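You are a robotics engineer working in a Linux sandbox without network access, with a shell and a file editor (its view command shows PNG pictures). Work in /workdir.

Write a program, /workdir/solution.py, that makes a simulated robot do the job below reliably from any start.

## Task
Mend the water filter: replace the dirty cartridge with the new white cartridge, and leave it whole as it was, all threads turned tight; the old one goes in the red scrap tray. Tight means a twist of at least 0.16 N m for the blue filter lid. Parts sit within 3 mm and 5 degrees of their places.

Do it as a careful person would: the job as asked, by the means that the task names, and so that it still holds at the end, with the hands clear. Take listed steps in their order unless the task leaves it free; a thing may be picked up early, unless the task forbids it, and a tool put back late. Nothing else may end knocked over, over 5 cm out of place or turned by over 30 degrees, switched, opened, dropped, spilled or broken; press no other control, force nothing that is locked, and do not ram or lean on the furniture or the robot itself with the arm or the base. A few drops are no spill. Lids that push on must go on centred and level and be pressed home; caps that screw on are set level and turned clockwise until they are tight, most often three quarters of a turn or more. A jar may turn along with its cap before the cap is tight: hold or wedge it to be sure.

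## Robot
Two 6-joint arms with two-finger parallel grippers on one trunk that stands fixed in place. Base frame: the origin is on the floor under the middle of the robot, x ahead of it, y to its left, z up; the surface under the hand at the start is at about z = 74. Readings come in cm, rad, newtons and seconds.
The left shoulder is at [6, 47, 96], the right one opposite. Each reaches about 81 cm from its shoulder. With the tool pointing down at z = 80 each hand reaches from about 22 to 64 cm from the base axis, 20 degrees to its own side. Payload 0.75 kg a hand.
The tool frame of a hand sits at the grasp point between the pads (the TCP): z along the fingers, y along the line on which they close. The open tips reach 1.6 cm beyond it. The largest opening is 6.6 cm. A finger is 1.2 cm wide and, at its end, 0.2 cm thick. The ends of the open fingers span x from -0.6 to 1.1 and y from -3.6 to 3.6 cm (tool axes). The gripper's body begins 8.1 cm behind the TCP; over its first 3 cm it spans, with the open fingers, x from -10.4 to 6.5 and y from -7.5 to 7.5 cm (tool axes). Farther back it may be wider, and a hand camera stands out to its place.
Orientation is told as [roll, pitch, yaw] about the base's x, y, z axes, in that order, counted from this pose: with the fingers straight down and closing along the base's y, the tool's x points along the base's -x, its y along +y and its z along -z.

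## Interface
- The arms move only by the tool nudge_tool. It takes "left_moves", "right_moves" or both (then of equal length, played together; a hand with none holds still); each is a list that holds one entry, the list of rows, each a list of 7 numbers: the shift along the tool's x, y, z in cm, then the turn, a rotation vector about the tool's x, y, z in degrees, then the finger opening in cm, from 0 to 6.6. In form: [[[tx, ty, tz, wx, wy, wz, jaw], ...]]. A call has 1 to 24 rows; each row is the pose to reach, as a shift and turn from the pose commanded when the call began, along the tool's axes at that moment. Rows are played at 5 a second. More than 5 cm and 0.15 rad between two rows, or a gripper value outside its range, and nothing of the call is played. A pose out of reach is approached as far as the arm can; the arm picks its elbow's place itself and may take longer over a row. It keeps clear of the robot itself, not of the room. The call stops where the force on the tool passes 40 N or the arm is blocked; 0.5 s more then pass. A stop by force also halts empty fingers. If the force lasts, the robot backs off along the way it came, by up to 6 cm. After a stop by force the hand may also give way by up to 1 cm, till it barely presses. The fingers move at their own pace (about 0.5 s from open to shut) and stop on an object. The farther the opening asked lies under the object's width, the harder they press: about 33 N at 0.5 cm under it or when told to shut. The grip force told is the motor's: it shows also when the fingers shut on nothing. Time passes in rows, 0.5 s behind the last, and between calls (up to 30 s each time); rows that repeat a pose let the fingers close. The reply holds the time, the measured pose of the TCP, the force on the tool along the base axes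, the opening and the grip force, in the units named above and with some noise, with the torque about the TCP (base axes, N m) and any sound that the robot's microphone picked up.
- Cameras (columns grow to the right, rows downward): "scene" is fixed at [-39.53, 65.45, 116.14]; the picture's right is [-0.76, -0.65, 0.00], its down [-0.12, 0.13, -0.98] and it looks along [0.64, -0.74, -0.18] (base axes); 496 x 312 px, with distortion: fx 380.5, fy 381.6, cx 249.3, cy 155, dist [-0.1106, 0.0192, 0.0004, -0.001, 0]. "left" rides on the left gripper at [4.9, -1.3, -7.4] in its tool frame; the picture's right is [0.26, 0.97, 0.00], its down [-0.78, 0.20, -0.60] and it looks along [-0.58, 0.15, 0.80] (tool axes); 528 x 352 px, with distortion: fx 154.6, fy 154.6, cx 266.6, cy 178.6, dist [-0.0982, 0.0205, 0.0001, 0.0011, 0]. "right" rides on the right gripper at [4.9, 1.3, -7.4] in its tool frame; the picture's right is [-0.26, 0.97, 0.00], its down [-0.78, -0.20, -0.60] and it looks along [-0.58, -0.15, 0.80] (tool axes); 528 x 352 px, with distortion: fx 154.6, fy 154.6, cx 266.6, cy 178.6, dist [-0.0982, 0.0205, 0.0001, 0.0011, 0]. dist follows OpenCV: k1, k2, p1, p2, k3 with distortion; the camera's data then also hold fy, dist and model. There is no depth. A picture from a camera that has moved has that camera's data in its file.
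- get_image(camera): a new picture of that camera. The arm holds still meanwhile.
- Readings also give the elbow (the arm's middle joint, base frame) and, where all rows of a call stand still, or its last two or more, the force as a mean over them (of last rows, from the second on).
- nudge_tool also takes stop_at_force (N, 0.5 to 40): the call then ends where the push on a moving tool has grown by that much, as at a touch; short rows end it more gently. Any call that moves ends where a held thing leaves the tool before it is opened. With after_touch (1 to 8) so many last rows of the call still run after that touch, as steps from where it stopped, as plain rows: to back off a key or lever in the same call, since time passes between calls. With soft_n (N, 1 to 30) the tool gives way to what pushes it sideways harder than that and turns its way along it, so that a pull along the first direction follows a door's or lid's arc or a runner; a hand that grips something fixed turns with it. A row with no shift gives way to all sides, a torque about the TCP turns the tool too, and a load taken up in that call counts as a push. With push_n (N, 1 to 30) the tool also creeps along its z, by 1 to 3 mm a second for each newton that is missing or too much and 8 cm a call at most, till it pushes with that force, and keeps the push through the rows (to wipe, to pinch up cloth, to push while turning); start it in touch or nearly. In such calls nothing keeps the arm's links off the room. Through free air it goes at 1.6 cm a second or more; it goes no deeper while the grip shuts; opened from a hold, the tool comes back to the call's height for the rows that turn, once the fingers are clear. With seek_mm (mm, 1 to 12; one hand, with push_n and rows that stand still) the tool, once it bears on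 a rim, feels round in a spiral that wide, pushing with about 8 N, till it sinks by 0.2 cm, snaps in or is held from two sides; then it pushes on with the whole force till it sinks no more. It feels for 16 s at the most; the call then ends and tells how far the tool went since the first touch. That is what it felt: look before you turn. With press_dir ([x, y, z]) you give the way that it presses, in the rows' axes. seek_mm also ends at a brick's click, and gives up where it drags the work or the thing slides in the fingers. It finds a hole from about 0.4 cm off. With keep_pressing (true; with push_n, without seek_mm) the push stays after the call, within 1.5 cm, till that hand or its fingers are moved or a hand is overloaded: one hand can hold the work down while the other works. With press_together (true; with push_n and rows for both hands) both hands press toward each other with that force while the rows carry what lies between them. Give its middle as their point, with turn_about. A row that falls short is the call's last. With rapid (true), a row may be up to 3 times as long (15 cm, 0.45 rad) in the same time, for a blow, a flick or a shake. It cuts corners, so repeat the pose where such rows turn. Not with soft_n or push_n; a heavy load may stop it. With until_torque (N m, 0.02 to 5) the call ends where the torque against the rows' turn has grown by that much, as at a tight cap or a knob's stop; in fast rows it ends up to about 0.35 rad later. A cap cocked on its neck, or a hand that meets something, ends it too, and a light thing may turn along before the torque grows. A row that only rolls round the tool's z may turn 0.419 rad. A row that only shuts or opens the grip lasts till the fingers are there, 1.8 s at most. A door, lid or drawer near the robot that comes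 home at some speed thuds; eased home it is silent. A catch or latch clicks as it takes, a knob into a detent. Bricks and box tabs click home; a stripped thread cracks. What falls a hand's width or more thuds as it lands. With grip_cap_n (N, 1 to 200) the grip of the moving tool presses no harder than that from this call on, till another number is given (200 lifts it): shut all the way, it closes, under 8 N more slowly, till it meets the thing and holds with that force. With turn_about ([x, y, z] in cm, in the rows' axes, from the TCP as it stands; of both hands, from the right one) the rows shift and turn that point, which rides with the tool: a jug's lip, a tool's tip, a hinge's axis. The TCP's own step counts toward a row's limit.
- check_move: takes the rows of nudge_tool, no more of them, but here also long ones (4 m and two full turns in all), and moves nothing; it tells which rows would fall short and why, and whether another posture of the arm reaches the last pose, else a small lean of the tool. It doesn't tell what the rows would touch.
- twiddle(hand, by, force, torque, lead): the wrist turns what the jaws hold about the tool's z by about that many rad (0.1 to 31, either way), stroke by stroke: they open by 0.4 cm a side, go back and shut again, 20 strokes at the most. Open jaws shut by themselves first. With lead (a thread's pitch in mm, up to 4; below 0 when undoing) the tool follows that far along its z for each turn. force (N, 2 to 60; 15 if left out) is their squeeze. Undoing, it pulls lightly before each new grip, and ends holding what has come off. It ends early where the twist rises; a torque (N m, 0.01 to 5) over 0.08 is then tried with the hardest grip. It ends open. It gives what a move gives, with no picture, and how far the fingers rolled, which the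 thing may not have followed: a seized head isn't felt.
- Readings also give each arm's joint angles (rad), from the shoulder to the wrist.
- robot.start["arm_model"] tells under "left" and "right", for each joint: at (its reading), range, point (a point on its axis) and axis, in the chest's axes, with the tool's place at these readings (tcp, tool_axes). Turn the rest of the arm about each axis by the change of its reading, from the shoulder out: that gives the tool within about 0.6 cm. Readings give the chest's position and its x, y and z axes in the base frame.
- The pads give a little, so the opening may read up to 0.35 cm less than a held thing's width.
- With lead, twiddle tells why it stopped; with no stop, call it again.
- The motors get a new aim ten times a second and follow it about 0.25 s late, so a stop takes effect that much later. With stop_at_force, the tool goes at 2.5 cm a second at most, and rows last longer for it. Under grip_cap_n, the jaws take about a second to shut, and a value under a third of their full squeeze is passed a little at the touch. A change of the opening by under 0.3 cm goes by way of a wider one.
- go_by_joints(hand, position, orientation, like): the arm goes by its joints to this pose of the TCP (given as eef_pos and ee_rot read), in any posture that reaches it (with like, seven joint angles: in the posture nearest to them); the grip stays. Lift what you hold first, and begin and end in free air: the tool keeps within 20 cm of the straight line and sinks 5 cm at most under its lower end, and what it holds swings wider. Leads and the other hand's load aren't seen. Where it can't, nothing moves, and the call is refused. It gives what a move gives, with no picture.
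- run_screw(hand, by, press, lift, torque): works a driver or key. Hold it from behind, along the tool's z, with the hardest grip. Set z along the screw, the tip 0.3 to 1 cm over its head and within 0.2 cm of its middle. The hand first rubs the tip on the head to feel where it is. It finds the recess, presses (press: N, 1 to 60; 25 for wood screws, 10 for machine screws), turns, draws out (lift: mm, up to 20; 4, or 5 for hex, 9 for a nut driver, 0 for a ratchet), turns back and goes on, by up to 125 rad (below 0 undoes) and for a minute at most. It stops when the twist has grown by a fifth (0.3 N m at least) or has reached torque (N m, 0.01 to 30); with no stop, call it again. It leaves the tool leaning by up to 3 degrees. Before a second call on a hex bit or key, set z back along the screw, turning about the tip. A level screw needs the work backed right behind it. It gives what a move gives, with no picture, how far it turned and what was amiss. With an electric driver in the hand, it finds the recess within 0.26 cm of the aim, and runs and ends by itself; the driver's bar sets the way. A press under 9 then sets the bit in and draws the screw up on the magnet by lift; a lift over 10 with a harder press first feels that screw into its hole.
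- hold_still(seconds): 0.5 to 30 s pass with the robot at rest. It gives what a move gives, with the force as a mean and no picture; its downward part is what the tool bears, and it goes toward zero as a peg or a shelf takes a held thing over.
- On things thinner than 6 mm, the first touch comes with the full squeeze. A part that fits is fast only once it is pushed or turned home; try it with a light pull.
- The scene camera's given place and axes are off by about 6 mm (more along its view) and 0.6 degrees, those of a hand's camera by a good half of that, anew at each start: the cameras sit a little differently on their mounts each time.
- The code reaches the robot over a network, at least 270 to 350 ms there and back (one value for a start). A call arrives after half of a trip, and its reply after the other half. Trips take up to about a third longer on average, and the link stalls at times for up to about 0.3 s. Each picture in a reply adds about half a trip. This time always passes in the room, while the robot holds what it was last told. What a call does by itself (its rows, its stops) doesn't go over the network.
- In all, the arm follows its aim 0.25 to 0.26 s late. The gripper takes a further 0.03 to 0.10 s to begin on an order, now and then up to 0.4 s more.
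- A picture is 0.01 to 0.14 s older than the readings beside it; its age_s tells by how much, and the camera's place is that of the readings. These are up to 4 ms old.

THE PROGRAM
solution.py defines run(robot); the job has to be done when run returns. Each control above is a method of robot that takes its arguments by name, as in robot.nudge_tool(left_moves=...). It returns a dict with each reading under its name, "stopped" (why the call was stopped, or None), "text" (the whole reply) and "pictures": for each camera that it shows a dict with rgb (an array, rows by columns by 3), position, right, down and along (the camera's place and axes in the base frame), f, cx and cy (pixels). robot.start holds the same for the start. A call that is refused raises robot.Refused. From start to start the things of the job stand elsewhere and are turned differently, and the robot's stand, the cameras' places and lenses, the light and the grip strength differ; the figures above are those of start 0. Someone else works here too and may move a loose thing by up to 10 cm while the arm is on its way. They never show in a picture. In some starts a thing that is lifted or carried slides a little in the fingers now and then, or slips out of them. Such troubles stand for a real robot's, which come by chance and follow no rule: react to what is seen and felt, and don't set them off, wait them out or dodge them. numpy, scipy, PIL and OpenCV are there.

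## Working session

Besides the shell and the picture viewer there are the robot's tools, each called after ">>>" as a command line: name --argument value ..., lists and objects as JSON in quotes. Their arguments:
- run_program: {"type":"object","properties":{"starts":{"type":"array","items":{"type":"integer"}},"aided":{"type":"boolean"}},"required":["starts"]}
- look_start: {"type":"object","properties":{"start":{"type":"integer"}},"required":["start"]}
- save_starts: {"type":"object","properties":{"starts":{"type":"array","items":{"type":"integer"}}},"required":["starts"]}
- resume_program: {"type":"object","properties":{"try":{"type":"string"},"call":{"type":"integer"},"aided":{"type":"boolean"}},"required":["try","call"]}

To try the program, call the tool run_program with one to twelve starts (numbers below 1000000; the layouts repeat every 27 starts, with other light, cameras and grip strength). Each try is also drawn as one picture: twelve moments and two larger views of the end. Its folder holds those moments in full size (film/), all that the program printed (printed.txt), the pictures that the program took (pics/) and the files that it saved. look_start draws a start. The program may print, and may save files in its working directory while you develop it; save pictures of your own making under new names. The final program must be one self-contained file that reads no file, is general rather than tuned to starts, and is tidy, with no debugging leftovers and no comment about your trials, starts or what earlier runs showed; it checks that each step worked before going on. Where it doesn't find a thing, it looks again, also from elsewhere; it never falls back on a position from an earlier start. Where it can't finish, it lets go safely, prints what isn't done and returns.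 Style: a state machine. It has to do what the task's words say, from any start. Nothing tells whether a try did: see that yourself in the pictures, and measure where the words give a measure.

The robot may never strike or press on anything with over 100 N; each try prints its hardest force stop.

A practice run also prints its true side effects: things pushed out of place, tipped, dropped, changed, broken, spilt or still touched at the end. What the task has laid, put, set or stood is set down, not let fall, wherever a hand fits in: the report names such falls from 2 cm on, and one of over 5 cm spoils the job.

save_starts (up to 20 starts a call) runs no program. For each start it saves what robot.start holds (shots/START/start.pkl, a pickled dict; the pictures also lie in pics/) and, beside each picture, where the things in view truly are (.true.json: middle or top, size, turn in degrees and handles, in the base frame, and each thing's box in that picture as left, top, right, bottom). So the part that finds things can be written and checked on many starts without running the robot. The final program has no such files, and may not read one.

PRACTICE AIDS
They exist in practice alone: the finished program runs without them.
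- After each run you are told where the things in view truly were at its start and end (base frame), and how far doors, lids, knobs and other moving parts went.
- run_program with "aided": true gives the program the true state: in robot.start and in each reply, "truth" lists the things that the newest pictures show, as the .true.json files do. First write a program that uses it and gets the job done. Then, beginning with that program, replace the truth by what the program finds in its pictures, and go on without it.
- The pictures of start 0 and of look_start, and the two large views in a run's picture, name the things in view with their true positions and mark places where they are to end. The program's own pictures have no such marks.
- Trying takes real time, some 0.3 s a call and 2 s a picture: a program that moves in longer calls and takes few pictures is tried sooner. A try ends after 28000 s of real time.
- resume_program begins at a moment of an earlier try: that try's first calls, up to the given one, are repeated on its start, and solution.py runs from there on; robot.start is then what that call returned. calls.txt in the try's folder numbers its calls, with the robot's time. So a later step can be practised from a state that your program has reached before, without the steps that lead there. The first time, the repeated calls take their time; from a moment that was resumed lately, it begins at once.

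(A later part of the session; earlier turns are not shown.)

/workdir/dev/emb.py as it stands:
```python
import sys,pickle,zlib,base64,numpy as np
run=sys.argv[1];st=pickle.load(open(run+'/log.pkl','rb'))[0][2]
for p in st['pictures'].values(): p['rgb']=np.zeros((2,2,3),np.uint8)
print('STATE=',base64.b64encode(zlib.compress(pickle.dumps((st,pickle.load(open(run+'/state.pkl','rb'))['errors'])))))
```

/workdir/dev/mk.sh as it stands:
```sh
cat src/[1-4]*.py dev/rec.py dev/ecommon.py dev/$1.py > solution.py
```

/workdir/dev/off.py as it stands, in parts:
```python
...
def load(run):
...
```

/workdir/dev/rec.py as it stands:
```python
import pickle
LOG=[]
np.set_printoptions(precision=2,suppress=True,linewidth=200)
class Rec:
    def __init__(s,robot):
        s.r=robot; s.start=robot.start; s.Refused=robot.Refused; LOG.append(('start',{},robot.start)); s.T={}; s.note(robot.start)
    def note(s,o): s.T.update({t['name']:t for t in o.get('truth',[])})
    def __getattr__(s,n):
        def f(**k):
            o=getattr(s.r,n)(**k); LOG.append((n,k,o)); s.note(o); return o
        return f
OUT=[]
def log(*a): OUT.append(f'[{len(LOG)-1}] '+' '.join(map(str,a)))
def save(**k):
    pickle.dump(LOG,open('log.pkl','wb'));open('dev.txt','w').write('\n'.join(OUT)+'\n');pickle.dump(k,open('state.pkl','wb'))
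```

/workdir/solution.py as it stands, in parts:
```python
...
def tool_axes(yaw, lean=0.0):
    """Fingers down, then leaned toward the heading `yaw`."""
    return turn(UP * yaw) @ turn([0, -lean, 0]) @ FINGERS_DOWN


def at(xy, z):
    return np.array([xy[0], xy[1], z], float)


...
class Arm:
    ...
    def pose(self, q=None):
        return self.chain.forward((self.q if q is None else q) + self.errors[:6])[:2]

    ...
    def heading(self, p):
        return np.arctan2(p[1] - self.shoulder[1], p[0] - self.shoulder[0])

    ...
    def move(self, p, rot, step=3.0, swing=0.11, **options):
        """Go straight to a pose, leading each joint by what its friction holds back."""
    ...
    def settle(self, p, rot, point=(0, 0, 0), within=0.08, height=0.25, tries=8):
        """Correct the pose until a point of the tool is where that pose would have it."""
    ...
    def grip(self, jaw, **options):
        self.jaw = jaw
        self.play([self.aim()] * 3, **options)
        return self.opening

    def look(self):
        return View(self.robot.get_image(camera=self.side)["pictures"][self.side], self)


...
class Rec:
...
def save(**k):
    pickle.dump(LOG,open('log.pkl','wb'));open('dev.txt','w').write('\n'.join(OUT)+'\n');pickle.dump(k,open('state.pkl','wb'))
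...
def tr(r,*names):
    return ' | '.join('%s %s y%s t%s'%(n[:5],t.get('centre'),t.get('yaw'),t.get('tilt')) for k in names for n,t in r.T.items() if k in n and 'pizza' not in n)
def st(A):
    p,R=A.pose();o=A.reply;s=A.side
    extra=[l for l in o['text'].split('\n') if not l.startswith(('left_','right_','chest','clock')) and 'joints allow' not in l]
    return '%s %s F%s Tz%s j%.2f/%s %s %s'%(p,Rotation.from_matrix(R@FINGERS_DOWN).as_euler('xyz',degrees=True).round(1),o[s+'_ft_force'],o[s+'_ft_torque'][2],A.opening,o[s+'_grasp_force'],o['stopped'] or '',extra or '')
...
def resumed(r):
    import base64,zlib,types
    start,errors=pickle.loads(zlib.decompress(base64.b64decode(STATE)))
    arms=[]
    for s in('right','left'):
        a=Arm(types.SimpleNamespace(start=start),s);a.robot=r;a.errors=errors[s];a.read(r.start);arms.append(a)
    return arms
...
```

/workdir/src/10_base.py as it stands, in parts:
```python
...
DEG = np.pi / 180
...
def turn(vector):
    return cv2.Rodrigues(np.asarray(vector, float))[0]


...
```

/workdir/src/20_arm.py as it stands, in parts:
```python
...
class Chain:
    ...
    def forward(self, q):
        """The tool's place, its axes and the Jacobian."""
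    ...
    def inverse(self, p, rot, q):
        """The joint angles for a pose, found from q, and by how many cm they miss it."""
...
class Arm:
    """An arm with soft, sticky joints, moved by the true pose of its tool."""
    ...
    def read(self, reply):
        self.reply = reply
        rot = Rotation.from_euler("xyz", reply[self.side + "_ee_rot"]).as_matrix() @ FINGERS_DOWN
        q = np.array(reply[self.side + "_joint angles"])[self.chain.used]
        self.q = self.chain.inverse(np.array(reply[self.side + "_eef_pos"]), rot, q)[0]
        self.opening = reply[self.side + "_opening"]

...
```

```bash
cd /workdir && cat runs/009_start11/dev.txt | cut -c1-260 && ls runs/009_start11 runs/009_start11/pics | head -80 && tail -5 runs/009_start11/calls.txt && cat dev/mont.py
```

```text
[10] cap [ 42.28 -10.25  92.1 ] [  0.  -17.3  45.4] F[1.3, 1.6, 0.3] Tz-0.04 j1.26/25.9   yello [42.6, -9.6, 90.1] y-74.0 t1
[12] [ 42.31 -10.33  94.42] [ -0.  -16.7  45.4] F[0.5, -0.7, -4.0] Tz-0.02 j1.26/25.9   yello [42.5, -9.6, 92.5] y-74.0 t1
[25]   dn 79.5 [29.95  1.37 79.64] [  0.2 -17.5  63.6] F[0.9, 1.4, 3.8] Tz-0.01 j1.26/25.7   yello [30.2, 2.0, 77.6] y-56.0 t0
[26]   dn 79.1 [29.92  1.26 79.11] [ -0.5 -17.   63.8] F[-0.4, -0.2, 2.0] Tz0.0 j1.26/26.3   yello [30.2, 1.8, 77.0] y-56.0 t1
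[27]   dn 78.6 [29.84  1.4  78.67] [ -0.2 -17.4  63.8] F[-0.1, 1.5, 6.4] Tz0.05 j1.26/26.4   yello [30.1, 2.0, 76.6] y-56.0 t0
[30] yello [29.8, 2.0, 76.6] y-49.0 t0 | cap h [30.0, 2.0, 75.1] y-90.0 t0
[42] dirty [ 42.41 -10.16  89.35] [ -0.1 -27.5  45.1] F[-1.1, -1.4, 0.1] Tz0.0 j3.81/26.1   dirty [42.6, -9.6, 83.8] y-78.0 t0
[43] [ 42.27 -10.23  90.25] [ -0.1 -27.3  45.5] F[0.5, 0.1, -4.4] Tz0.0 j3.81/25.9   dirty [42.5, -9.6, 84.7] y-77.0 t0 | water [42.5, -9.5, 80.5] y-78.0 t0
[44] [ 42.35 -10.22  92.03] [ -0.1 -27.6  45.5] F[0.3, -0.4, -5.7] Tz-0.02 j3.81/26.5   dirty [42.5, -9.6, 86.4] y-78.0 t0 | water [42.5, -9.5, 80.5] y-78.0 t0
[45] [ 42.47 -10.    95.18] [  0.3 -27.4  45.3] F[3.0, 3.1, -2.8] Tz0.02 j3.81/25.7   dirty [42.6, -9.3, 89.6] y-77.0 t1 | water [42.5, -9.5, 80.5] y-78.0 t0
[46] [ 42.5  -10.13  98.38] [  0.  -27.9  45.2] F[0.6, 0.1, -5.3] Tz-0.01 j3.81/26.4   dirty [42.7, -9.4, 92.8] y-78.0 t1 | water [42.5, -9.5, 80.5] y-78.0 t0
[47] [ 42.44 -10.19 100.81] [ -0.  -28.   45.7] F[1.3, 0.6, -5.2] Tz-0.03 j3.81/26.6   dirty [42.5, -9.5, 95.2] y-77.0 t1 | water [42.5, -9.5, 80.5] y-78.0 t0
[53]   dn 87.7 [ 39.02 -32.65  87.62] [  0.1 -27.4  23.5] F[-4.1, -1.0, 0.9] Tz-0.01 j3.81/25.9   dirty [39.5, -32.1, 82.1] y-100.0 t1
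[54]   dn 87.1 [ 38.87 -32.41  86.95] [ -0.2 -27.7  23.7] F[1.3, -1.3, 2.9] Tz-0.01 j3.81/26.6   dirty [39.3, -31.9, 81.4] y-100.0 t0
[55]   dn 86.6 [ 38.84 -32.39  86.34] [ -0.2 -27.   23.9] F[-4.3, -1.9, 2.1] Tz0.03 j3.81/25.9   dirty [39.2, -31.9, 80.8] y-99.0 t0
[56]   dn 86.0 [ 39.1  -32.42  86.03] [  0.  -27.6  24. ] F[-0.4, 0.5, 8.9] Tz0.02 j3.81/25.8   dirty [39.5, -31.9, 80.5] y-99.0 t1
[59] dirty [39.4, -31.9, 80.5] y-99.0 t0
[74] white [47.73  4.   86.2 ] [  0.2 -27.6  51. ] F[-7.0, -8.6, -0.3] Tz-0.06 j3.81/25.8   white [47.8, 4.5, 80.1] y-99.0 t0
[83] [ 42.42 -10.1   99.61] [ -0.1 -27.4  45.7] F[-6.7, -5.6, -2.2] Tz-0.06 j3.81/26.0   white [42.5, -9.5, 93.5] y-104.0 t0 | water [42.5, -9.5, 80.5] y-78.0 t0
[84]   dn 99.1 [42.38 -9.98 99.27] [  0.4 -27.8  45.5] F[0.4, 0.3, 2.2] Tz0.05 j3.81/26.3   white [42.4, -9.4, 93.2] y-105.0 t0 | water [42.5, -9.5, 80.5] y-78.0 t0
[85]   dn 98.6 [ 42.55 -10.12  98.37] [ -0.1 -27.2  45.1] F[0.9, -1.3, 1.9] Tz-0.03 j3.81/25.7   white [42.6, -9.6, 92.3] y-105.0 t0 | water [42.5, -9.5, 80.5] y-78.0 t0
[86]   dn 98.0 [ 42.42 -10.16  98.  ] [ -0.2 -27.2  45.8] F[4.2, 4.7, 1.3] Tz-0.01 j3.81/25.5   white [42.5, -9.6, 91.9] y-104.0 t0 | water [42.5, -9.5, 80.5] y-78.0 t0
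[87]   dn 97.5 [ 42.35 -10.25  97.27] [ -0.1 -27.5  45.3] F[5.4, 5.0, 0.7] Tz-0.01 j3.81/25.8   white [42.4, -9.7, 91.2] y-105.0 t0 | water [42.5, -9.5, 80.5] y-78.0 t0
[88]   dn 94.6 [ 42.39 -10.08  94.31] [  0.  -27.3  45.4] F[1.2, 1.2, 3.1] Tz0.04 j3.81/25.9   white [42.5, -9.6, 88.2] y-105.0 t0 | water [42.5, -9.5, 80.5] y-78.0 t0
[89]   dn 92.0 [42.27 -9.96 91.6 ] [  0.1 -27.3  45.9] F[0.7, 0.5, 2.8] Tz0.0 j3.78/25.3   white [42.4, -9.5, 85.5] y-110.0 t0 | water [42.5, -9.5, 80.5] y-78.0 t0
[90]   dn 91.1 [ 42.36 -10.17  90.78] [  0.2 -27.5  45. ] F[-0.6, 2.3, 3.0] Tz0.01 j3.78/25.4   white [42.5, -9.7, 84.6] y-111.0 t0 | water [42.5, -9.5, 80.5] y-78.0 t0
[91]   dn 90.6 [ 42.37 -10.16  90.36] [  0.1 -27.2  45.1] F[-3.3, -1.2, 2.1] Tz0.05 j3.78/25.6   white [42.5, -9.6, 84.2] y-111.0 t0 | water [42.5, -9.5, 80.5] y-78.0 t0
[92]   dn 90.2 [ 42.3  -10.14  89.94] [ -0.  -27.4  45.5] F[0.4, 1.4, 2.2] Tz0.02 j3.78/25.2   white [42.5, -9.6, 83.8] y-110.0 t0 | water [42.5, -9.5, 80.5] y-78.0 t0
[93]   dn 89.7 [ 42.51 -10.03  89.85] [  0.1 -28.   45.4] F[-0.4, 0.6, 8.9] Tz0.02 j3.78/25.3   white [42.6, -9.5, 83.7] y-110.0 t0 | water [42.5, -9.5, 80.5] y-78.0 t0
[94]   dn 89.2 [42.62 -9.94 89.85] [  0.1 -29.   45.4] F[0.9, 2.0, 15.6] Tz0.04 j3.78/24.7   white [42.7, -9.5, 83.7] y-111.0 t1 | water [42.5, -9.5, 80.5] y-78.0 t0
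[97] white [42.6, -9.5, 83.7] y-111.0 t0 | water [42.5, -9.5, 80.5] y-78.0 t0
runs/009_start11:
calls.txt
dev.txt
film
film.png
log.pkl
pics
printed.txt
solution.py
state.pkl

runs/009_start11/pics:
165_left.json
165_left.png
169_right.json
169_right.png
175_right.json
175_right.png
178_right.json
178_right.png
181_left.json
181_left.png
184_right.json
184_right.png
186_right.json
186_right.png
198_right.json
198_right.png
201_right.json
201_right.png
210_right.json
210_right.png
218_right.json
218_right.png
220_right.json
220_right.png
222_right.json
222_right.png
229_right.json
229_right.png
232_right.json
232_right.png
234_right.json
234_right.png
237_right.json
237_right.png
244_right.json
244_right.png
248_right.json
248_right.png
254_right.json
254_right.png
255_left.json
255_left.png
270_right.json
270_right.png
221 341.1 s nudge_tool
222 342.3 s nudge_tool
223 343.9 s nudge_tool
224 345.1 s nudge_tool
225 345.5 s get_image
import sys,cv2,numpy as np
def mont(files,out,cols=3,scale=1.0,labels=None):
    ims=[cv2.imread(f) if isinstance(f,str) else f for f in files]
    ims=[cv2.resize(i,None,fx=scale,fy=scale,interpolation=cv2.INTER_CUBIC) for i in ims]
    h=max(i.shape[0] for i in ims);w=max(i.shape[1] for i in ims)
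    rows=(len(ims)+cols-1)//cols
    M=np.zeros((rows*h,cols*w,3),np.uint8)
    for k,i in enumerate(ims):
        i=i.copy()
        lab=labels[k] if labels else (files[k][-28:] if isinstance(files[k],str) else str(k))
        cv2.putText(i,lab,(3,12),0,0.42,(0,255,255),1)
        M[k//cols*h:k//cols*h+i.shape[0],k%cols*w:k%cols*w+i.shape[1]]=i
    cv2.imwrite(out,M)
if __name__=='__main__':
    mont(sys.argv[4:],sys.argv[1],int(sys.argv[2]),float(sys.argv[3]))
```

```bash
cd /workdir && P=runs/009_start11/pics && python3 dev/mont.py view/a.png 3 1 $P/169* $P/175* $P/178* $P/181* $P/184* $P/186* $P/198* $P/201* $P/210* 2>/dev/null; python3 dev/mont.py view/a.png 3 1 $(ls $P/*.png | sed -n 2,13p); python3 dev/mont.py view/b.png 3 1 $(ls $P/*.png | sed -n 14,22p)
```

```text
(no output)
```

View /workdir/view/a.png

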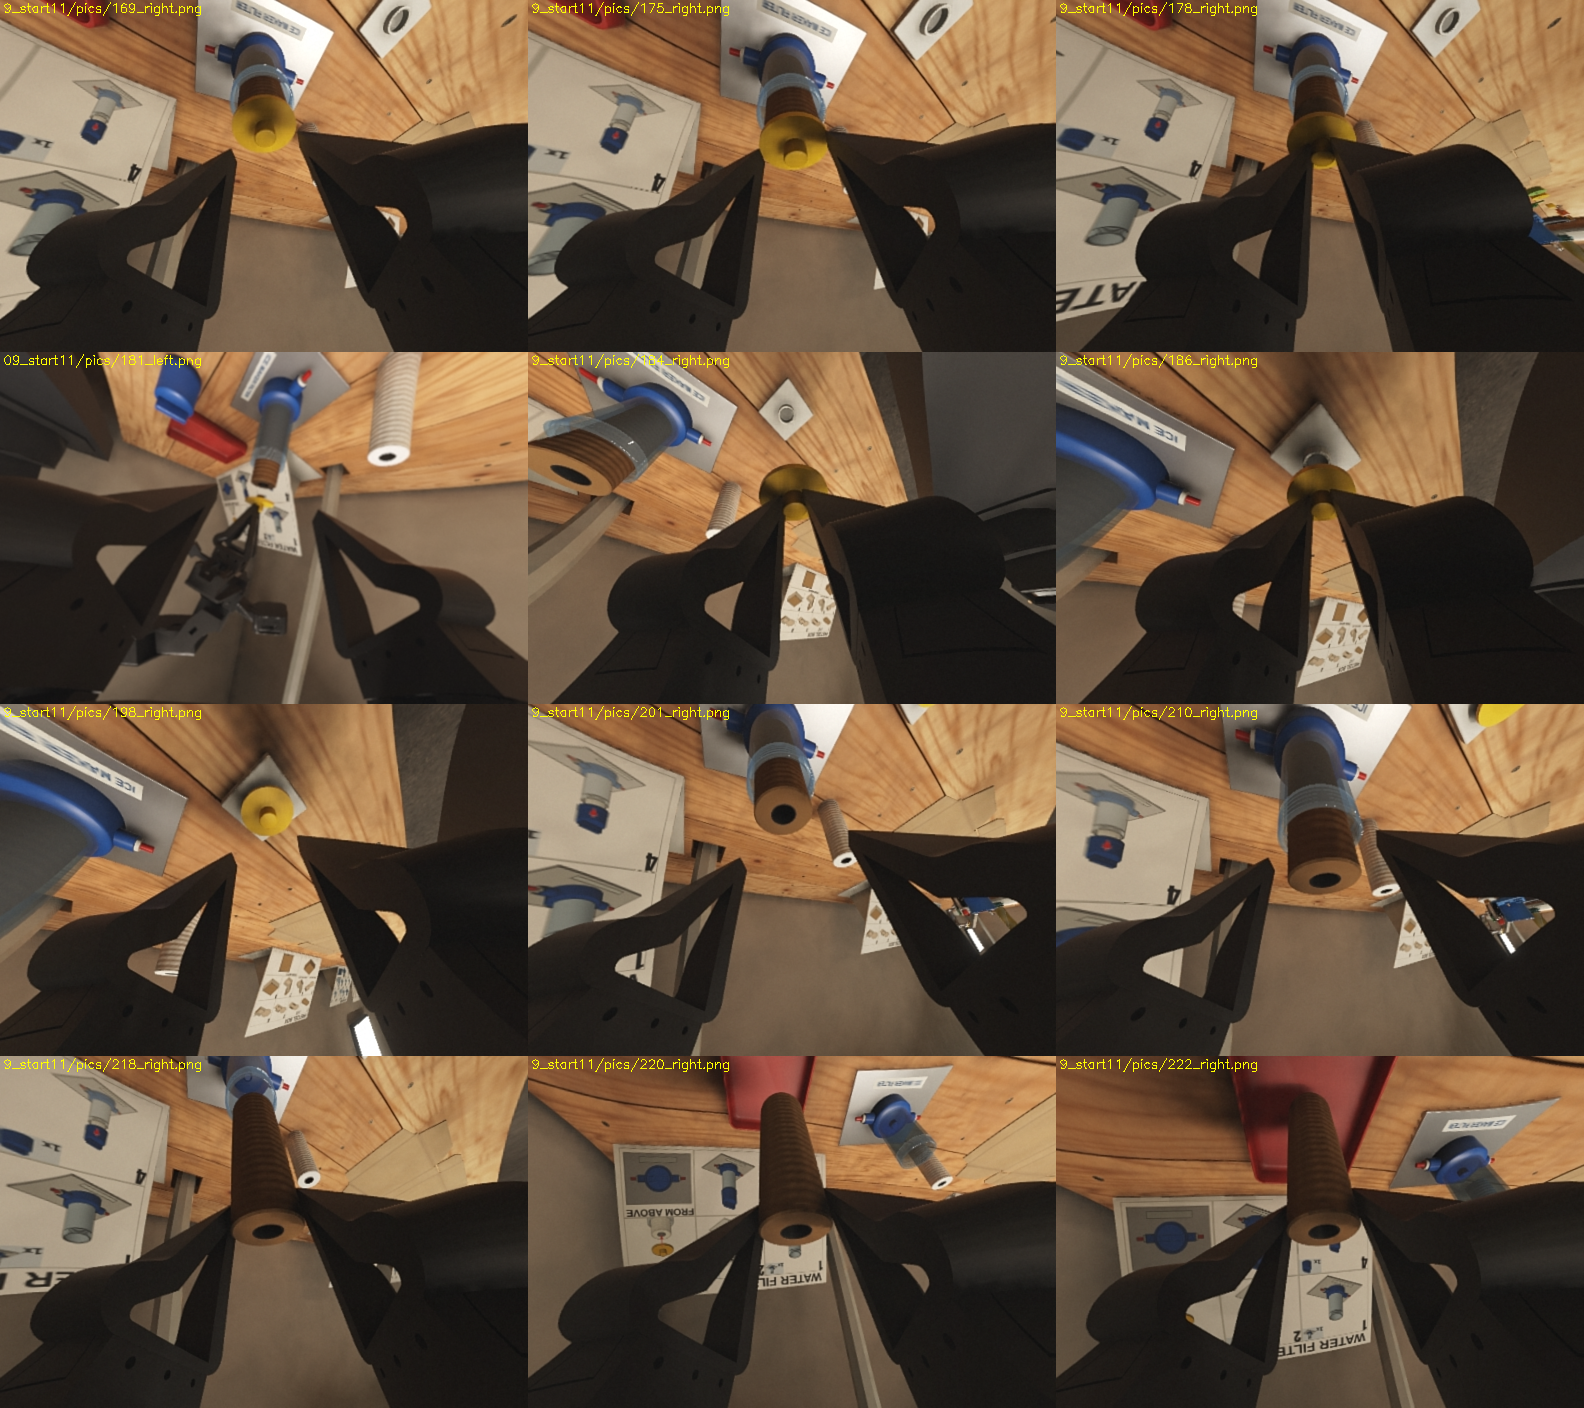

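View /workdir/view/b.png

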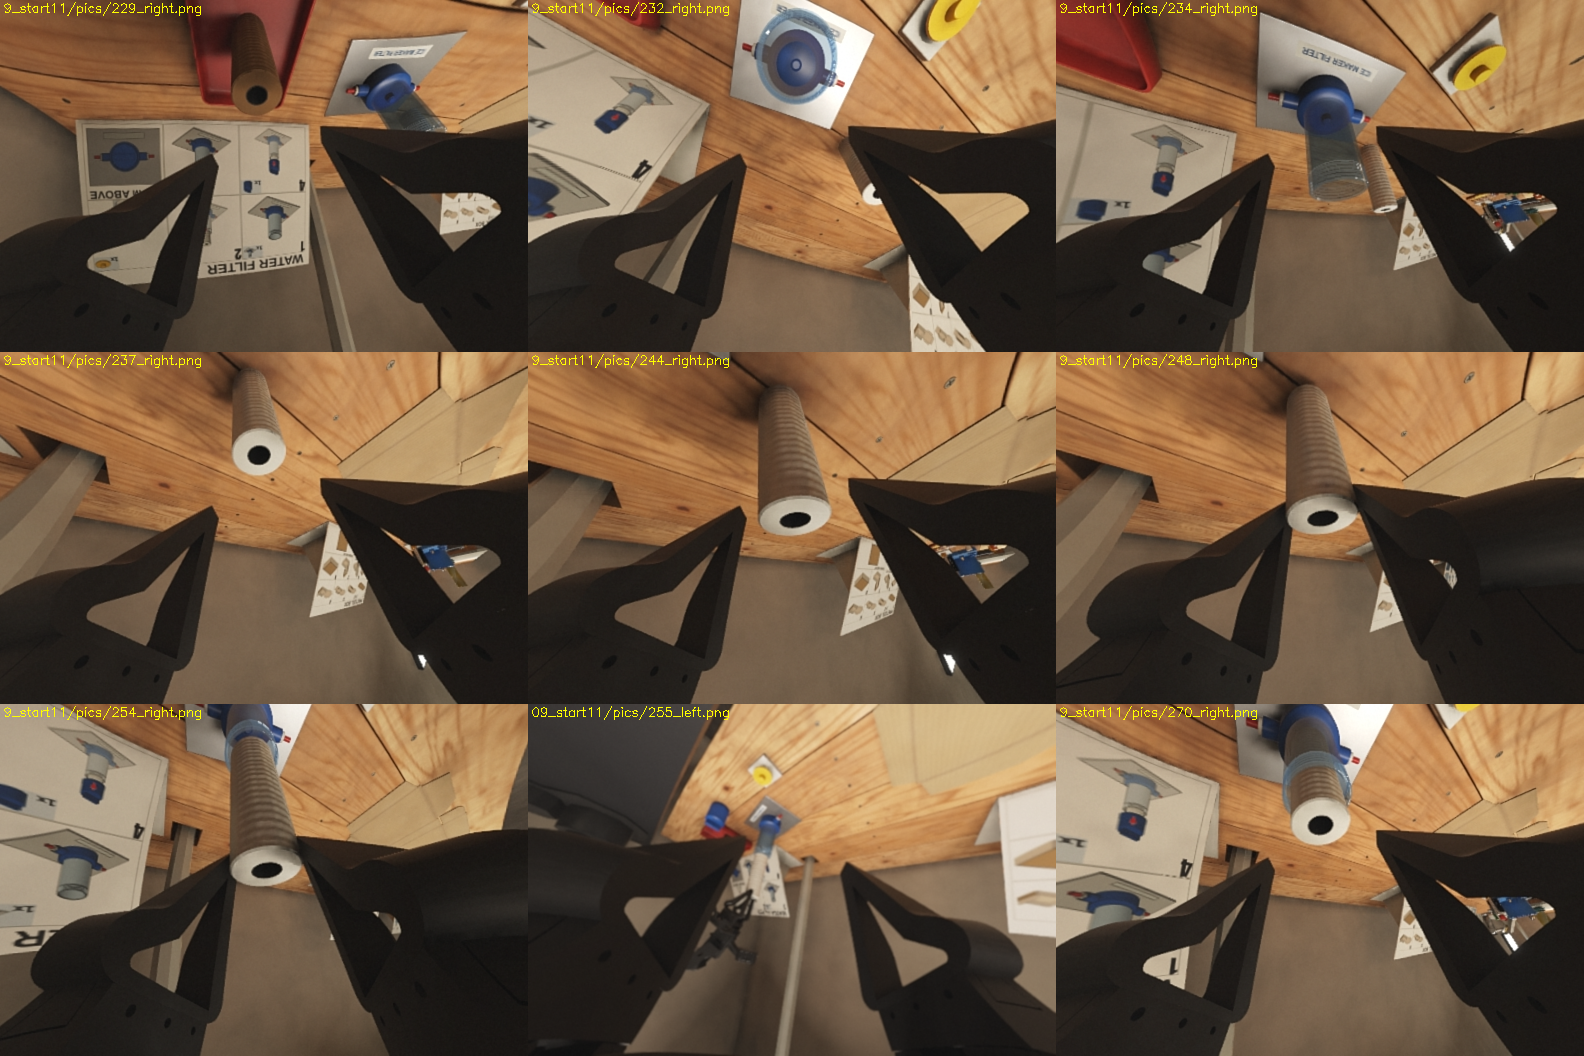

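```bash
cd /workdir && cat dev/e5.py dev/e6.py; cut -c1-250 runs/007_start11/dev.txt | head -60; cut -c1-250 runs/008_start11/dev.txt
```

```text
def run(robot):
    r=Rec(robot);A,L=resumed(r);A.jaw=0;x=[42.93,-10.18]
    try:
        A.lag=np.array([0,1.5,.5,0,0,0])*DEG
        yaw=196.3*DEG
        for s in range(6):
            z=A.pose()[0][2]
            A.move(at(x,z+.1),tool_axes(yaw));log('unload',st(A))
            A.grip(OPEN);log('open',st(A),tr(r,'lid','housing'))
            A.move(at(x,z+.3),tool_axes(yaw-90*DEG),swing=.14);A.move(at(x,z+.3),tool_axes(yaw-180*DEG),swing=.14)
            A.settle(at(x,z+.05),tool_axes(yaw-np.pi));log('back',st(A),tr(r,'lid','housing'))
            A.grip(0)
            for k in range(2):
                o=r.nudge_tool(right_moves=[[[0,0,0,0,0,-15*i,0] for i in range(0,7)]],push_n=5);A.read(o);log(st(A),tr(r,'lid','housing'))
            A.lag=np.array([0,1.5,.5,0,0,0])*DEG
        for k in range(1,4):
            A.move(at(x,z+k*.5),tool_axes(yaw));log('lift',st(A),tr(r,'lid','housing'))
        if r.T['water filter housing']['centre'][2]<80.7:
            A.move(at(x,101),tool_axes(yaw),step=.7);log('lift',st(A),tr(r,'lid','housing'))
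            A.look()
            A.move(at([36,-17],101),tool_axes(1.5));A.look();log(r.T.keys())
    finally: save(errors={a.side:a.errors for a in (A,L) if a})
def run(robot):
    r=Rec(robot);A,L=resumed(r);A.jaw=0;x=np.array([42.53,-10.0]);s=[29.5,-20]
    try:
        A.move(at(s,99),tool_axes(0));A.move(at(s,83),tool_axes(0));log(st(A),tr(r,'lid'))
        for z in (82.4,82,81.6,81.2): A.move(at(s,z),tool_axes(0));log(st(A),tr(r,'lid'))
        A.grip(4);A.move(at(s,99),tool_axes(0));A.jaw=OPEN
        for y in (0,1.57,-1.57):
            A.move(at(x,94),tool_axes(y));A.look()
        log(r.T.get('yellow centring cap'))
        hd=A.heading(x)
        for lean,back,z in ((.5,5,90),(1.,5.5,90),(1.2,6,90)):
            R=tool_axes(hd,lean);A.move(at(x,z)-R[:,2]*back,R);A.look();log(st(A))
        A.move(at(x,97),tool_axes(hd))
        hd=L.heading(x)
        R=tool_axes(hd,1.3);L.move(at(x,95)-R[:,2]*14,R);L.look();log(st(L),L.q/DEG)
    finally: save(errors={a.side:a.errors for a in (A,L) if a})
[1] unload [ 42.9  -10.16  93.47] [  -0.1    0.4 -163.4] F[-9.8, -10.0, -0.5] Tz-0.07 j1.09/25.7  
[2] open [ 42.93 -10.13  93.5 ] [  -0.1    0.4 -163. ] F[-5.2, -4.6, 0.9] Tz-0.03 j6.58/0.1   blue  [42.9, -9.7, 89.9] y-163.0 t0 | water [42.9, -9.7, 80.5] y-81.0 t0
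[4] back [ 42.95 -10.12  93.47] [ 0.1  0.3 16.2] F[3.0, 2.8, -1.6] Tz0.04 j6.58/0.1   blue  [42.9, -9.7, 89.9] y-163.0 t0 | water [42.9, -9.7, 80.5] y-81.0 t0
[6] [ 42.93 -10.13  93.55] [ -0.3  -0.7 104.9] F[5.1, 5.7, 8.0] Tz-0.02 j1.09/26.2   blue  [42.9, -9.7, 90.0] y-75.0 t0 | water [42.9, -9.7, 80.5] y-81.0 t0
[7] [ 42.91 -10.18  93.62] [  -0.7    0.6 -165.2] F[2.1, 2.1, 6.9] Tz-0.05 j1.09/25.9   blue  [42.9, -9.7, 90.1] y15.0 t0 | water [42.9, -9.7, 80.5] y-81.0 t0
[8] unload [ 42.95 -10.17  93.65] [  -0.1    0.1 -162.9] F[-11.0, -9.7, -1.5] Tz-0.06 j1.09/25.3  
[9] open [ 43.02 -10.11  93.74] [  -0.1    0.2 -162.4] F[-2.7, -3.1, -0.6] Tz-0.01 j6.61/0.1   blue  [42.9, -9.7, 90.1] y17.0 t0 | water [42.9, -9.7, 80.5] y-81.0 t0
[11] back [ 42.92 -10.13  93.89] [ 0.1  0.  16.2] F[8.9, 7.6, 1.3] Tz0.03 j6.61/0.0   blue  [42.9, -9.7, 90.1] y17.0 t0 | water [42.9, -9.7, 80.5] y-81.0 t0
[13] [ 42.95 -10.16  93.78] [ -0.8  -0.5 105.4] F[5.0, 2.9, 8.6] Tz-0.06 j1.09/26.1   blue  [42.9, -9.7, 90.2] y106.0 t0 | water [42.9, -9.7, 80.5] y-81.0 t0
[14] [ 42.95 -10.15  93.84] [  -0.5    1.  -164.4] F[2.9, 0.5, 10.9] Tz-0.07 j1.09/26.5   blue  [42.9, -9.7, 90.2] y-164.0 t0 | water [42.9, -9.7, 80.5] y-81.0 t0
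[15] unload [ 42.95 -10.15  93.85] [  -0.1    0.4 -163.4] F[-9.7, -10.6, 0.2] Tz-0.07 j1.09/25.6  
[16] open [ 43.   -10.    93.95] [  -0.3    0.7 -162.9] F[-6.3, -5.9, -2.3] Tz-0.01 j6.55/0.1   blue  [42.9, -9.7, 90.2] y-163.0 t0 | water [42.9, -9.7, 80.5] y-81.0 t0
[24] back [ 42.95 -10.19  93.89] [-0.2 -0.1 16.2] F[6.8, 6.4, -1.3] Tz-0.04 j6.55/0.0   blue  [42.9, -9.7, 90.2] y-163.0 t0 | water [42.9, -9.7, 80.5] y-81.0 t0
[26] [ 42.97 -10.23  93.99] [ -0.8  -0.2 105.4] F[0.9, -0.4, 3.8] Tz-0.02 j1.09/26.3   blue  [42.9, -9.7, 90.3] y-74.0 t0 | water [42.9, -9.7, 80.5] y-81.0 t0
[27] [ 43.02 -10.16  94.04] [  -0.5    1.6 -164.2] F[3.9, 3.4, 4.8] Tz-0.01 j1.09/25.7   blue  [42.9, -9.7, 90.4] y16.0 t0 | water [42.9, -9.7, 80.5] y-81.0 t0
[28] unload [ 43.02 -10.15  94.06] [  -0.     0.3 -163. ] F[-6.3, -7.0, -1.9] Tz-0.05 j1.09/25.8  
[29] open [ 42.95 -10.03  94.29] [  -0.3    0.1 -162.7] F[2.5, 1.5, 1.6] Tz0.01 j6.61/0.0   blue  [42.9, -9.7, 90.4] y17.0 t0 | water [42.9, -9.7, 80.5] y-81.0 t0
[39] back [ 42.8  -10.2   93.97] [ 0.   0.2 16.4] F[3.1, 2.4, 0.5] Tz-0.01 j6.61/0.1   blue  [42.9, -9.7, 90.4] y17.0 t0 | water [42.9, -9.7, 80.5] y-81.0 t0
[41] [ 43.02 -10.42  94.03] [ -0.1   0.3 105.4] F[3.2, 0.3, 8.2] Tz-0.04 j1.09/26.2   blue  [42.9, -9.7, 90.5] y105.0 t0 | water [42.9, -9.7, 80.5] y-81.0 t0
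[42] [42.89 -9.96 94.12] [  -0.4    0.6 -164.2] F[1.2, 1.4, 2.1] Tz-0.04 j1.09/25.9   blue  [42.6, -9.5, 90.5] y-164.0 t0 | water [42.6, -9.5, 80.5] y-79.0 t0
[43] unload [ 42.81 -10.01  94.16] [   0.1   -0.3 -162.8] F[-5.7, -3.2, -4.9] Tz-0.09 j1.09/25.9  
[44] open [ 42.93 -10.34  94.15] [   0.4   -0.8 -163. ] F[0.8, 0.9, 1.5] Tz0.0 j6.55/0.1   blue  [42.5, -9.5, 90.5] y-163.0 t0 | water [42.5, -9.5, 80.5] y-78.0 t0
[50] back [ 42.9  -10.22  94.2 ] [-0.1 -0.  16.2] F[-0.7, 0.8, -3.0] Tz-0.02 j6.55/0.1   blue  [42.5, -9.5, 90.5] y-163.0 t0 | water [42.5, -9.5, 80.5] y-78.0 t0
[52] [42.53 -9.71 94.47] [ -0.5  -1.1 106. ] F[-6.7, -1.9, 2.4] Tz-0.1 j1.09/25.5   blue  [42.6, -9.5, 90.6] y-74.0 t0 | water [42.5, -9.5, 80.5] y-78.0 t0
[53] [42.62 -9.81 94.54] [  -0.8    0.9 -163.9] F[0.6, 3.2, 10.4] Tz-0.09 j1.12/26.3   blue  [42.7, -9.4, 90.7] y16.0 t4 | water [42.5, -9.5, 80.5] y-78.0 t0
[54] unload [ 43.38 -10.37  95.05] [  -0.6    1.1 -163.3] F[-9.4, -7.5, -2.9] Tz-0.02 j1.12/26.5  
[55] open [ 43.46 -10.37  95.05] [  -0.4    1.2 -163.3] F[-5.5, -4.6, -1.2] Tz-0.03 j6.61/0.0   blue  [42.5, -9.5, 90.6] y15.0 t0 | water [42.5, -9.5, 80.5] y-78.0 t0
[59] back [ 42.95 -10.14  94.34] [ 0.   0.  16.1] F[8.0, 8.8, 2.2] Tz-0.03 j6.61/0.1   blue  [42.5, -9.5, 90.6] y15.0 t0 | water [42.5, -9.5, 80.5] y-78.0 t0
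[61] [42.48 -9.71 94.32] [ -0.5  -0.6 106.4] F[-2.4, 0.5, 1.0] Tz-0.02 j1.09/25.8   blue  [42.6, -9.5, 90.6] y106.0 t0 | water [42.5, -9.5, 80.5] y-78.0 t0
[62] [42.38 -9.83 94.35] [  -0.8    0.6 -164.2] F[-4.4, -1.2, 5.5] Tz-0.05 j1.12/26.1   blue  [42.6, -9.4, 90.7] y-164.0 t3 | water [42.5, -9.5, 80.5] y-78.0 t0
[63] lift [ 43.2  -10.18  95.35] [   0.1    0.9 -162.8] F[-8.4, -6.9, -2.7] Tz-0.01 j1.12/26.0   blue  [43.4, -9.7, 91.7] y-162.0 t3 | water [42.5, -9.5, 80.5] y-78.0 t0
[64] lift [ 43.09 -10.25  95.69] [   0.     0.3 -163.3] F[-8.9, -8.2, -2.0] Tz-0.02 j1.12/26.6   blue  [43.3, -9.8, 92.0] y-163.0 t3 | water [42.5, -9.5, 80.5] y-78.0 t0
[65] lift [ 43.08 -10.25  96.18] [   0.1    0.2 -163.7] F[-9.7, -7.5, -3.1] Tz0.02 j1.12/26.0   blue  [43.3, -9.8, 92.5] y-163.0 t3 | water [42.5, -9.5, 80.5] y-78.0 t0
[66] lift [ 43.03 -10.14 101.07] [  -0.1   -0.1 -164.1] F[-9.4, -10.1, -5.8] Tz0.0 j1.12/26.8   blue  [43.2, -9.6, 97.4] y-164.0 t4 | water [42.5, -9.5, 80.5] y-78.0 t0
[69] dict_keys(['water filter housing', 'white cartridge', 'blue filter lid', 'dirty cartridge', 'scrap tray', 'cap holder', 'red scrap tray', 'brown pizza box lid flap', 'brown pizza box right lid wing', 'brown pizza box lid', 'leaflet', 'brown pizz
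[2] [ 29.53 -19.84  83.63] [ 1.  -0.7  0.2] F[0.6, 0.4, 2.6] Tz-0.01 j1.09/25.7   blue  [29.6, -19.4, 79.9] y0.0 t4
[3] [ 29.51 -19.87  82.28] [ 0.4 -0.2  0.1] F[-1.4, -0.8, 2.3] Tz0.05 j1.09/26.0   blue  [29.6, -19.5, 78.5] y0.0 t4
[4] [ 29.55 -20.16  81.73] [-0.5  0.1 -0.4] F[-4.6, -4.5, 2.2] Tz-0.06 j1.09/25.9   blue  [29.5, -19.8, 78.0] y0.0 t3
[5] [ 29.59 -19.99  81.67] [-0.1 -0.   0.4] F[2.0, 0.3, 8.5] Tz0.06 j1.09/25.8   blue  [29.6, -19.7, 78.0] y1.0 t3
[6] [ 29.82 -19.94  81.54] [ 0.5 -0.6  0.2] F[3.0, -2.0, 15.7] Tz0.1 j1.12/26.2   blue  [29.7, -19.6, 77.8] y1.0 t0
[15] {'name': 'yellow centring cap', 'centre': [42.5, -9.5, 90.1], 'size': [4.3, 4.3, 2.4], 'yaw': -74.0, 'tilt': 0, 'foot_top_z': [88.9, 91.3]}
[17] [ 40.63 -11.8   94.54] [ -0.1 -28.8  45.3] F[5.8, 5.1, -1.3] Tz0.02 j6.61/0.0  
[19] [ 39.32 -13.41  93.45] [  0.3 -57.4  44.8] F[1.1, 0.3, 2.4] Tz0.0 j6.61/0.0  
[21] [ 38.47 -13.95  92.1 ] [  0.7 -68.7  44.8] F[0.8, 1.4, 3.5] Tz0.01 j6.61/0.1  
[24] [ 34.04   7.26 100.47] [ -3.9 -58.2 -49.8] F[-0.5, -1.0, 3.8] Tz0.05 j6.61/0.0  ["left hand out of reach, approached as far as the arm can: row 9 (row 9: the arm can't take that pose from this posture; short by 2.0 cm and 0.087 rad)"] [ 54.79  -
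```

```bash
cd /workdir && cat dev/lag2.py; cat > dev/k.py <<'E'
exec(open('/workdir/dev/off.py').read())
for run in ('runs/004_start3','runs/004_start7','runs/004_start11','runs/005_start11'):
    L=pickle.load(open(f'{run}/log.pkl','rb'));rob=types.SimpleNamespace(start=L[0][2])
    A=Arm(rob,'right');aim=A.aim();D=[]
    for n,k,o in L[1:]:
        if n!='nudge_tool' or 'right_moves' not in k: continue
        row=np.array(k['right_moves'][0][-1]);p,R,_=A.chain.forward(aim)
        A.read(o)
        aim=A.chain.inverse(p+R@row[:3],R@turn(row[3:6]*DEG),A.q)[0]
        J=A.chain.forward(A.q)[2];w=np.r_[np.array(o['right_ft_force'])/100,o['right_ft_torque']]
        D.append(np.r_[(aim-A.q)/DEG,-J.T@w])
    D=np.array(D)
    print(run,len(D))
    for j in range(6):
        c=np.polyfit(D[:,j],D[:,6+j],1);print('  j',j,'K Nm/deg %.3f'%c[0],'zero at %.2f'%(-c[1]/c[0]),'rms %.3f'%np.std(np.polyval(c,D[:,j])-D[:,6+j]),'tau range %.2f %.2f'%(D[:,6+j].min(),D[:,6+j].max()),'lag',D[:,j].min().round(2),D[:,j].max().round(2))
E
python3 dev/k.py
```

```text
import sys;sys.path.insert(0,'dev')
from vis import *;from base import *
np.set_printoptions(precision=2,suppress=True,linewidth=200)
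im=np.full((700,1500,3),255,np.uint8)
for run,col in zip(sys.argv[1:],[(255,0,0),(0,150,0),(0,0,255)]):
    L,C=load(run);K=Kin(L[0][2],'right');prev=K.at;D=[]
    p0=np.array(L[0][2]['right_eef_pos']);Rs=rpy2R(L[0][2]['right_ee_rot'])
    for i,(n,k,o) in enumerate(L):
        if 'cmd' not in o or o['cmd'][0]!='right': continue
        s,p,R=o['cmd'];q=np.array(o[s+'_joint angles'])[K.idx]
        J=K.fk(q,True)[2];tau=J.T@np.r_[np.array(o[s+'_ft_force'])/100,o[s+'_ft_torque']]
        D.append((p,R,q,tau,q-prev));prev=q
    def lags(x):
        G=Rot.from_rotvec(x[3:6]/57.3).as_matrix()
        return np.degrees([K.ik(p0+x[:3]+G@(p-p0),G@R,q)-q for p,R,q,_,_ in D])
    T=np.array([d[3] for d in D])
    r=least_squares(lambda x:np.r_[(lags(x)-T*x[6:12]-x[12:]).ravel(),x[:6]*.3],np.zeros(18),diff_step=None,x_scale=1,jac=lambda x:np.stack([(np.r_[(lags(x+e)-T*(x+e)[6:12]-(x+e)[12:]).ravel(),(x+e)[:6]*.3]-np.r_[(lags(x)-T*x[6:12]-x[12:]).ravel(),x[:6]*.3])/.05 for e in np.eye(18)*.05],1),max_nfev=4)
    print(run,'start rot',np.degrees(L[0][2]['right_ee_rot']),'init',r.x[:6],'deg/Nm',r.x[6:12],'off',r.x[12:],'res',r.fun[:-6].reshape(-1,6).std(0))
    G=lags(r.x);print('  lag sd',G.std(0),'tau sd',T.std(0))
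    for j in range(6):
        cx,cy=250+500*(j%3),175+350*(j//3)
        cv2.line(im,(cx-240,cy),(cx+240,cy),0);cv2.line(im,(cx,cy-170),(cx,cy+170),0)
        for v in(-1,1):cv2.line(im,(cx-240,cy+80*v),(cx+240,cy+80*v),(200,200,200))
        for g,d in zip(G,D): cv2.circle(im,(int(cx+45*np.arcsinh(np.degrees(d[4][j])*3)),int(cy-80*g[j])),2,col,-1)
cv2.imwrite('view/a.png',im)
runs/004_start3 45
  j 0 K Nm/deg 0.391 zero at 0.07 rms 0.321 tau range -0.61 0.87 lag -0.46 0.45
  j 1 K Nm/deg 0.580 zero at -0.15 rms 0.834 tau range -2.10 1.29 lag -2.23 0.52
  j 2 K Nm/deg 3.311 zero at -0.49 rms 1.149 tau range -3.86 3.00 lag -1.4 0.47
  j 3 K Nm/deg 0.324 zero at 0.18 rms 0.139 tau range -0.33 0.25 lag -0.34 0.5
  j 4 K Nm/deg 0.062 zero at 0.51 rms 1.081 tau range -2.58 2.16 lag -0.64 0.86
  j 5 K Nm/deg 0.030 zero at -0.01 rms 0.024 tau range -0.05 0.05 lag -0.69 0.51
runs/004_start7 45
  j 0 K Nm/deg 0.361 zero at 0.21 rms 0.235 tau range -0.59 0.40 lag -0.27 0.27
  j 1 K Nm/deg 0.511 zero at -0.25 rms 0.771 tau range -2.32 1.22 lag -2.16 0.66
  j 2 K Nm/deg 3.367 zero at -0.45 rms 1.152 tau range -3.79 3.05 lag -1.37 0.16
  j 3 K Nm/deg 0.223 zero at 0.10 rms 0.098 tau range -0.28 0.24 lag -0.46 0.31
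  j 4 K Nm/deg -0.293 zero at 0.23 rms 1.056 tau range -2.89 2.05 lag -0.65 0.66
  j 5 K Nm/deg 0.025 zero at 0.02 rms 0.028 tau range -0.06 0.07 lag -0.55 0.41
runs/004_start11 45
  j 0 K Nm/deg 0.637 zero at -0.07 rms 0.277 tau range -0.52 0.77 lag -0.57 0.28
  j 1 K Nm/deg 0.619 zero at -0.28 rms 0.766 tau range -1.68 1.42 lag -2.39 0.5
  j 2 K Nm/deg 2.124 zero at -0.39 rms 1.257 tau range -3.35 2.62 lag -1.62 0.28
  j 3 K Nm/deg 0.416 zero at 0.15 rms 0.132 tau range -0.29 0.44 lag -0.25 0.57
  j 4 K Nm/deg 0.391 zero at 0.16 rms 0.921 tau range -2.33 1.70 lag -0.55 0.51
  j 5 K Nm/deg 0.021 zero at -0.40 rms 0.024 tau range -0.05 0.05 lag -0.68 0.36
runs/005_start11 28
  j 0 K Nm/deg 0.357 zero at -0.04 rms 0.349 tau range -0.66 0.73 lag -0.37 0.29
  j 1 K Nm/deg 1.920 zero at -0.70 rms 1.955 tau range -8.31 1.24 lag -4.19 0.06
  j 2 K Nm/deg 3.389 zero at 0.02 rms 1.702 tau range -5.15 3.49 lag -1.23 0.73
  j 3 K Nm/deg 0.267 zero at 0.08 rms 0.114 tau range -0.16 0.31 lag -0.08 0.64
  j 4 K Nm/deg 0.594 zero at -0.21 rms 1.384 tau range -2.18 2.43 lag -0.8 0.26
  j 5 K Nm/deg 0.033 zero at -0.00 rms 0.027 tau range -0.08 0.08 lag -0.73 0.24
```

```bash
cd /workdir && cat > dev/e8.py <<'E'
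def run(robot):
    r=Rec(robot);A,L=resumed(r);G=np.array([.03,-.48])
    pos=lambda n:np.array(r.T[n]['centre'][:2])+G
    def down(xy,z,R,*names,step=.4):
        z0=A.pose()[0][2]
        for zz in np.linspace(z0,z,int((z0-z)/step)+2)[1:]:
            A.move(at(xy,zz),R,step=.4);log('  dn %.1f'%zz,st(A),tr(r,*names))
    try:
        A.look()
        x=pos('water filter housing');h=np.array([29.8,2])+G;R=tool_axes(A.heading(h),.3);g=h-R[:2,2]*1.1
        A.jaw=4;A.move(at(g,94),R);A.move(at(g,80),R);A.look();A.settle(at(g,78.6),R,height=.12);A.grip(0);log('cap',st(A),tr(r,'yellow'))
        A.move(at(g,81),R,step=.6);A.move(at(g,95),R);log('cap',st(A),tr(r,'yellow'))
        p,R=A.pose();off=R.T@(np.array(r.T['yellow centring cap']['centre'])+[*G,0]-p);log('off',off)
        R=tool_axes(A.heading(x),.3);g=pos('white cartridge')-(R@off)[:2]+[.15,0]
        A.move(at(g,95),R);A.look();A.settle(at(g,93.5),R);down(g,92.0,R,'yellow','white')
        A.grip(4);A.move(at(g,95),R);A.look();log(tr(r,'yellow','white','housing'));A.move(at(g,100),R)
        s=np.array([29.7,-19.6])+G;R=tool_axes(0)
        A.move(at(s,99),R);A.move(at(s,84),R);A.look();s=pos('blue filter lid');A.settle(at(s,81.3),R);A.grip(0);log('lid',st(A),tr(r,'lid'))
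        A.move(at(s,84),R,step=.6);A.look();A.move(at(s,100),R);A.move(at(x,100),tool_axes(1.57));R=tool_axes(2.6);A.move(at(x,100),R);A.settle(at(x,99.5),R,[0,0,7.4]);A.look();log('lid',st(A),tr(r,'lid'))
        down(x,95,R,'lid','housing',step=1)
    finally: save(errors={a.side:a.errors for a in (A,L) if a})
E
sh dev/mk.sh e8; python3 dev/emb.py runs/005_start11 >> solution.py
```

```text
(no output)
```

>>> resume_program --try "009_start11" --call 224 --aided true

```text
start 11: the program ran to its end; ended at 410 s after 48 calls; force stops 0; side effects: wf lid is still touched; picture: runs/010_start11/film.png
truly, at the start (base frame, cm): water filter housing middle [42.9, -9.7, 80.5], turned -81.0 degrees; white cartridge middle [47.8, 4.6, 80.1], turned -99.0 degrees; blue filter lid middle [42.9, -9.7, 89.7], turned -81.0 degrees; dirty cartridge middle [42.9, -9.7, 83.7], turned -81.0 degrees; scrap tray top [39.0, -32.0, 74.4], turned -90.0 degrees; red scrap tray middle [39.0, -32.0, 75.5], turned -90.0 degrees; leaflet middle [62.9, -39.1, 87.3], turned -89.0 degrees; cap holder middle [30.0, 2.0, 75.1], turned -90.0 degrees; brown pizza box lid flap middle [40.5, 26.2, 74.1], turned to 0.0 degrees (shut 90.0, open 0.0)
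truly, at the end (base frame, cm): water filter housing middle [42.5, -9.5, 80.5], turned -78.0 degrees; white cartridge middle [42.6, -9.5, 83.7], turned -109.0 degrees; yellow centring cap middle [42.5, -9.6, 90.1], turned -75.0 degrees; blue filter lid middle [42.6, -9.6, 90.9], turned 150.0 degrees; dirty cartridge middle [39.4, -31.9, 80.5], turned -99.0 degrees; scrap tray top [39.0, -32.0, 74.4], turned -90.0 degrees; cap holder middle [30.1, 2.0, 75.1], turned -90.0 degrees; red scrap tray middle [39.0, -32.0, 75.5], turned -90.0 degrees; brown pizza box lid flap middle [40.5, 26.2, 74.1], turned to 0.0 degrees (shut 90.0, open 0.0); brown pizza box right lid wing middle [29.2, 37.7, 74.1], turned to 0.0 degrees (shut 90.0, open 0.0); leaflet middle [62.9, -39.1, 87.3], turned -89.0 degrees; brown pizza box lid middle [40.5, 38.0, 74.1], turned to 0.0 degrees (shut 90.0, open 0.0); brown pizza box right back ear middle [28.2, 50.4, 74.1], turned to 0.0 degrees (shut 90.0, open 0.0); brown pizza box left lid wing middle [51.8, 37.7, 74.1], turned to 0.0 degrees (shut 90.0, open 0.0)
truly, parts that move: brown pizza box lid flap turns from 90 (shut) to 0 (open) degrees: 0 at the start, 0 to 0 on the way, 0 at the end; brown pizza box lid turns from 90 (shut) to 0 (open) degrees: 0 at the start, 0 to 0 on the way, 0 at the end; brown pizza box left lid wing turns from 90 (shut) to 0 (open) degrees: 0 at the start, 0 to 0 on the way, 0 at the end; brown pizza box back wall turns from 90 (shut) to 0 (open) degrees: -0 at the start, -0 to -0 on the way, -0 at the end; brown pizza box right lid wing turns from 90 (shut) to 0 (open) degrees: 0 at the start, 0 to 0 on the way, 0 at the end; brown pizza box right back ear turns from 90 (shut) to 0 (open) degrees: 0 at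 the start, 0 to 0 on the way, 0 at the end
```

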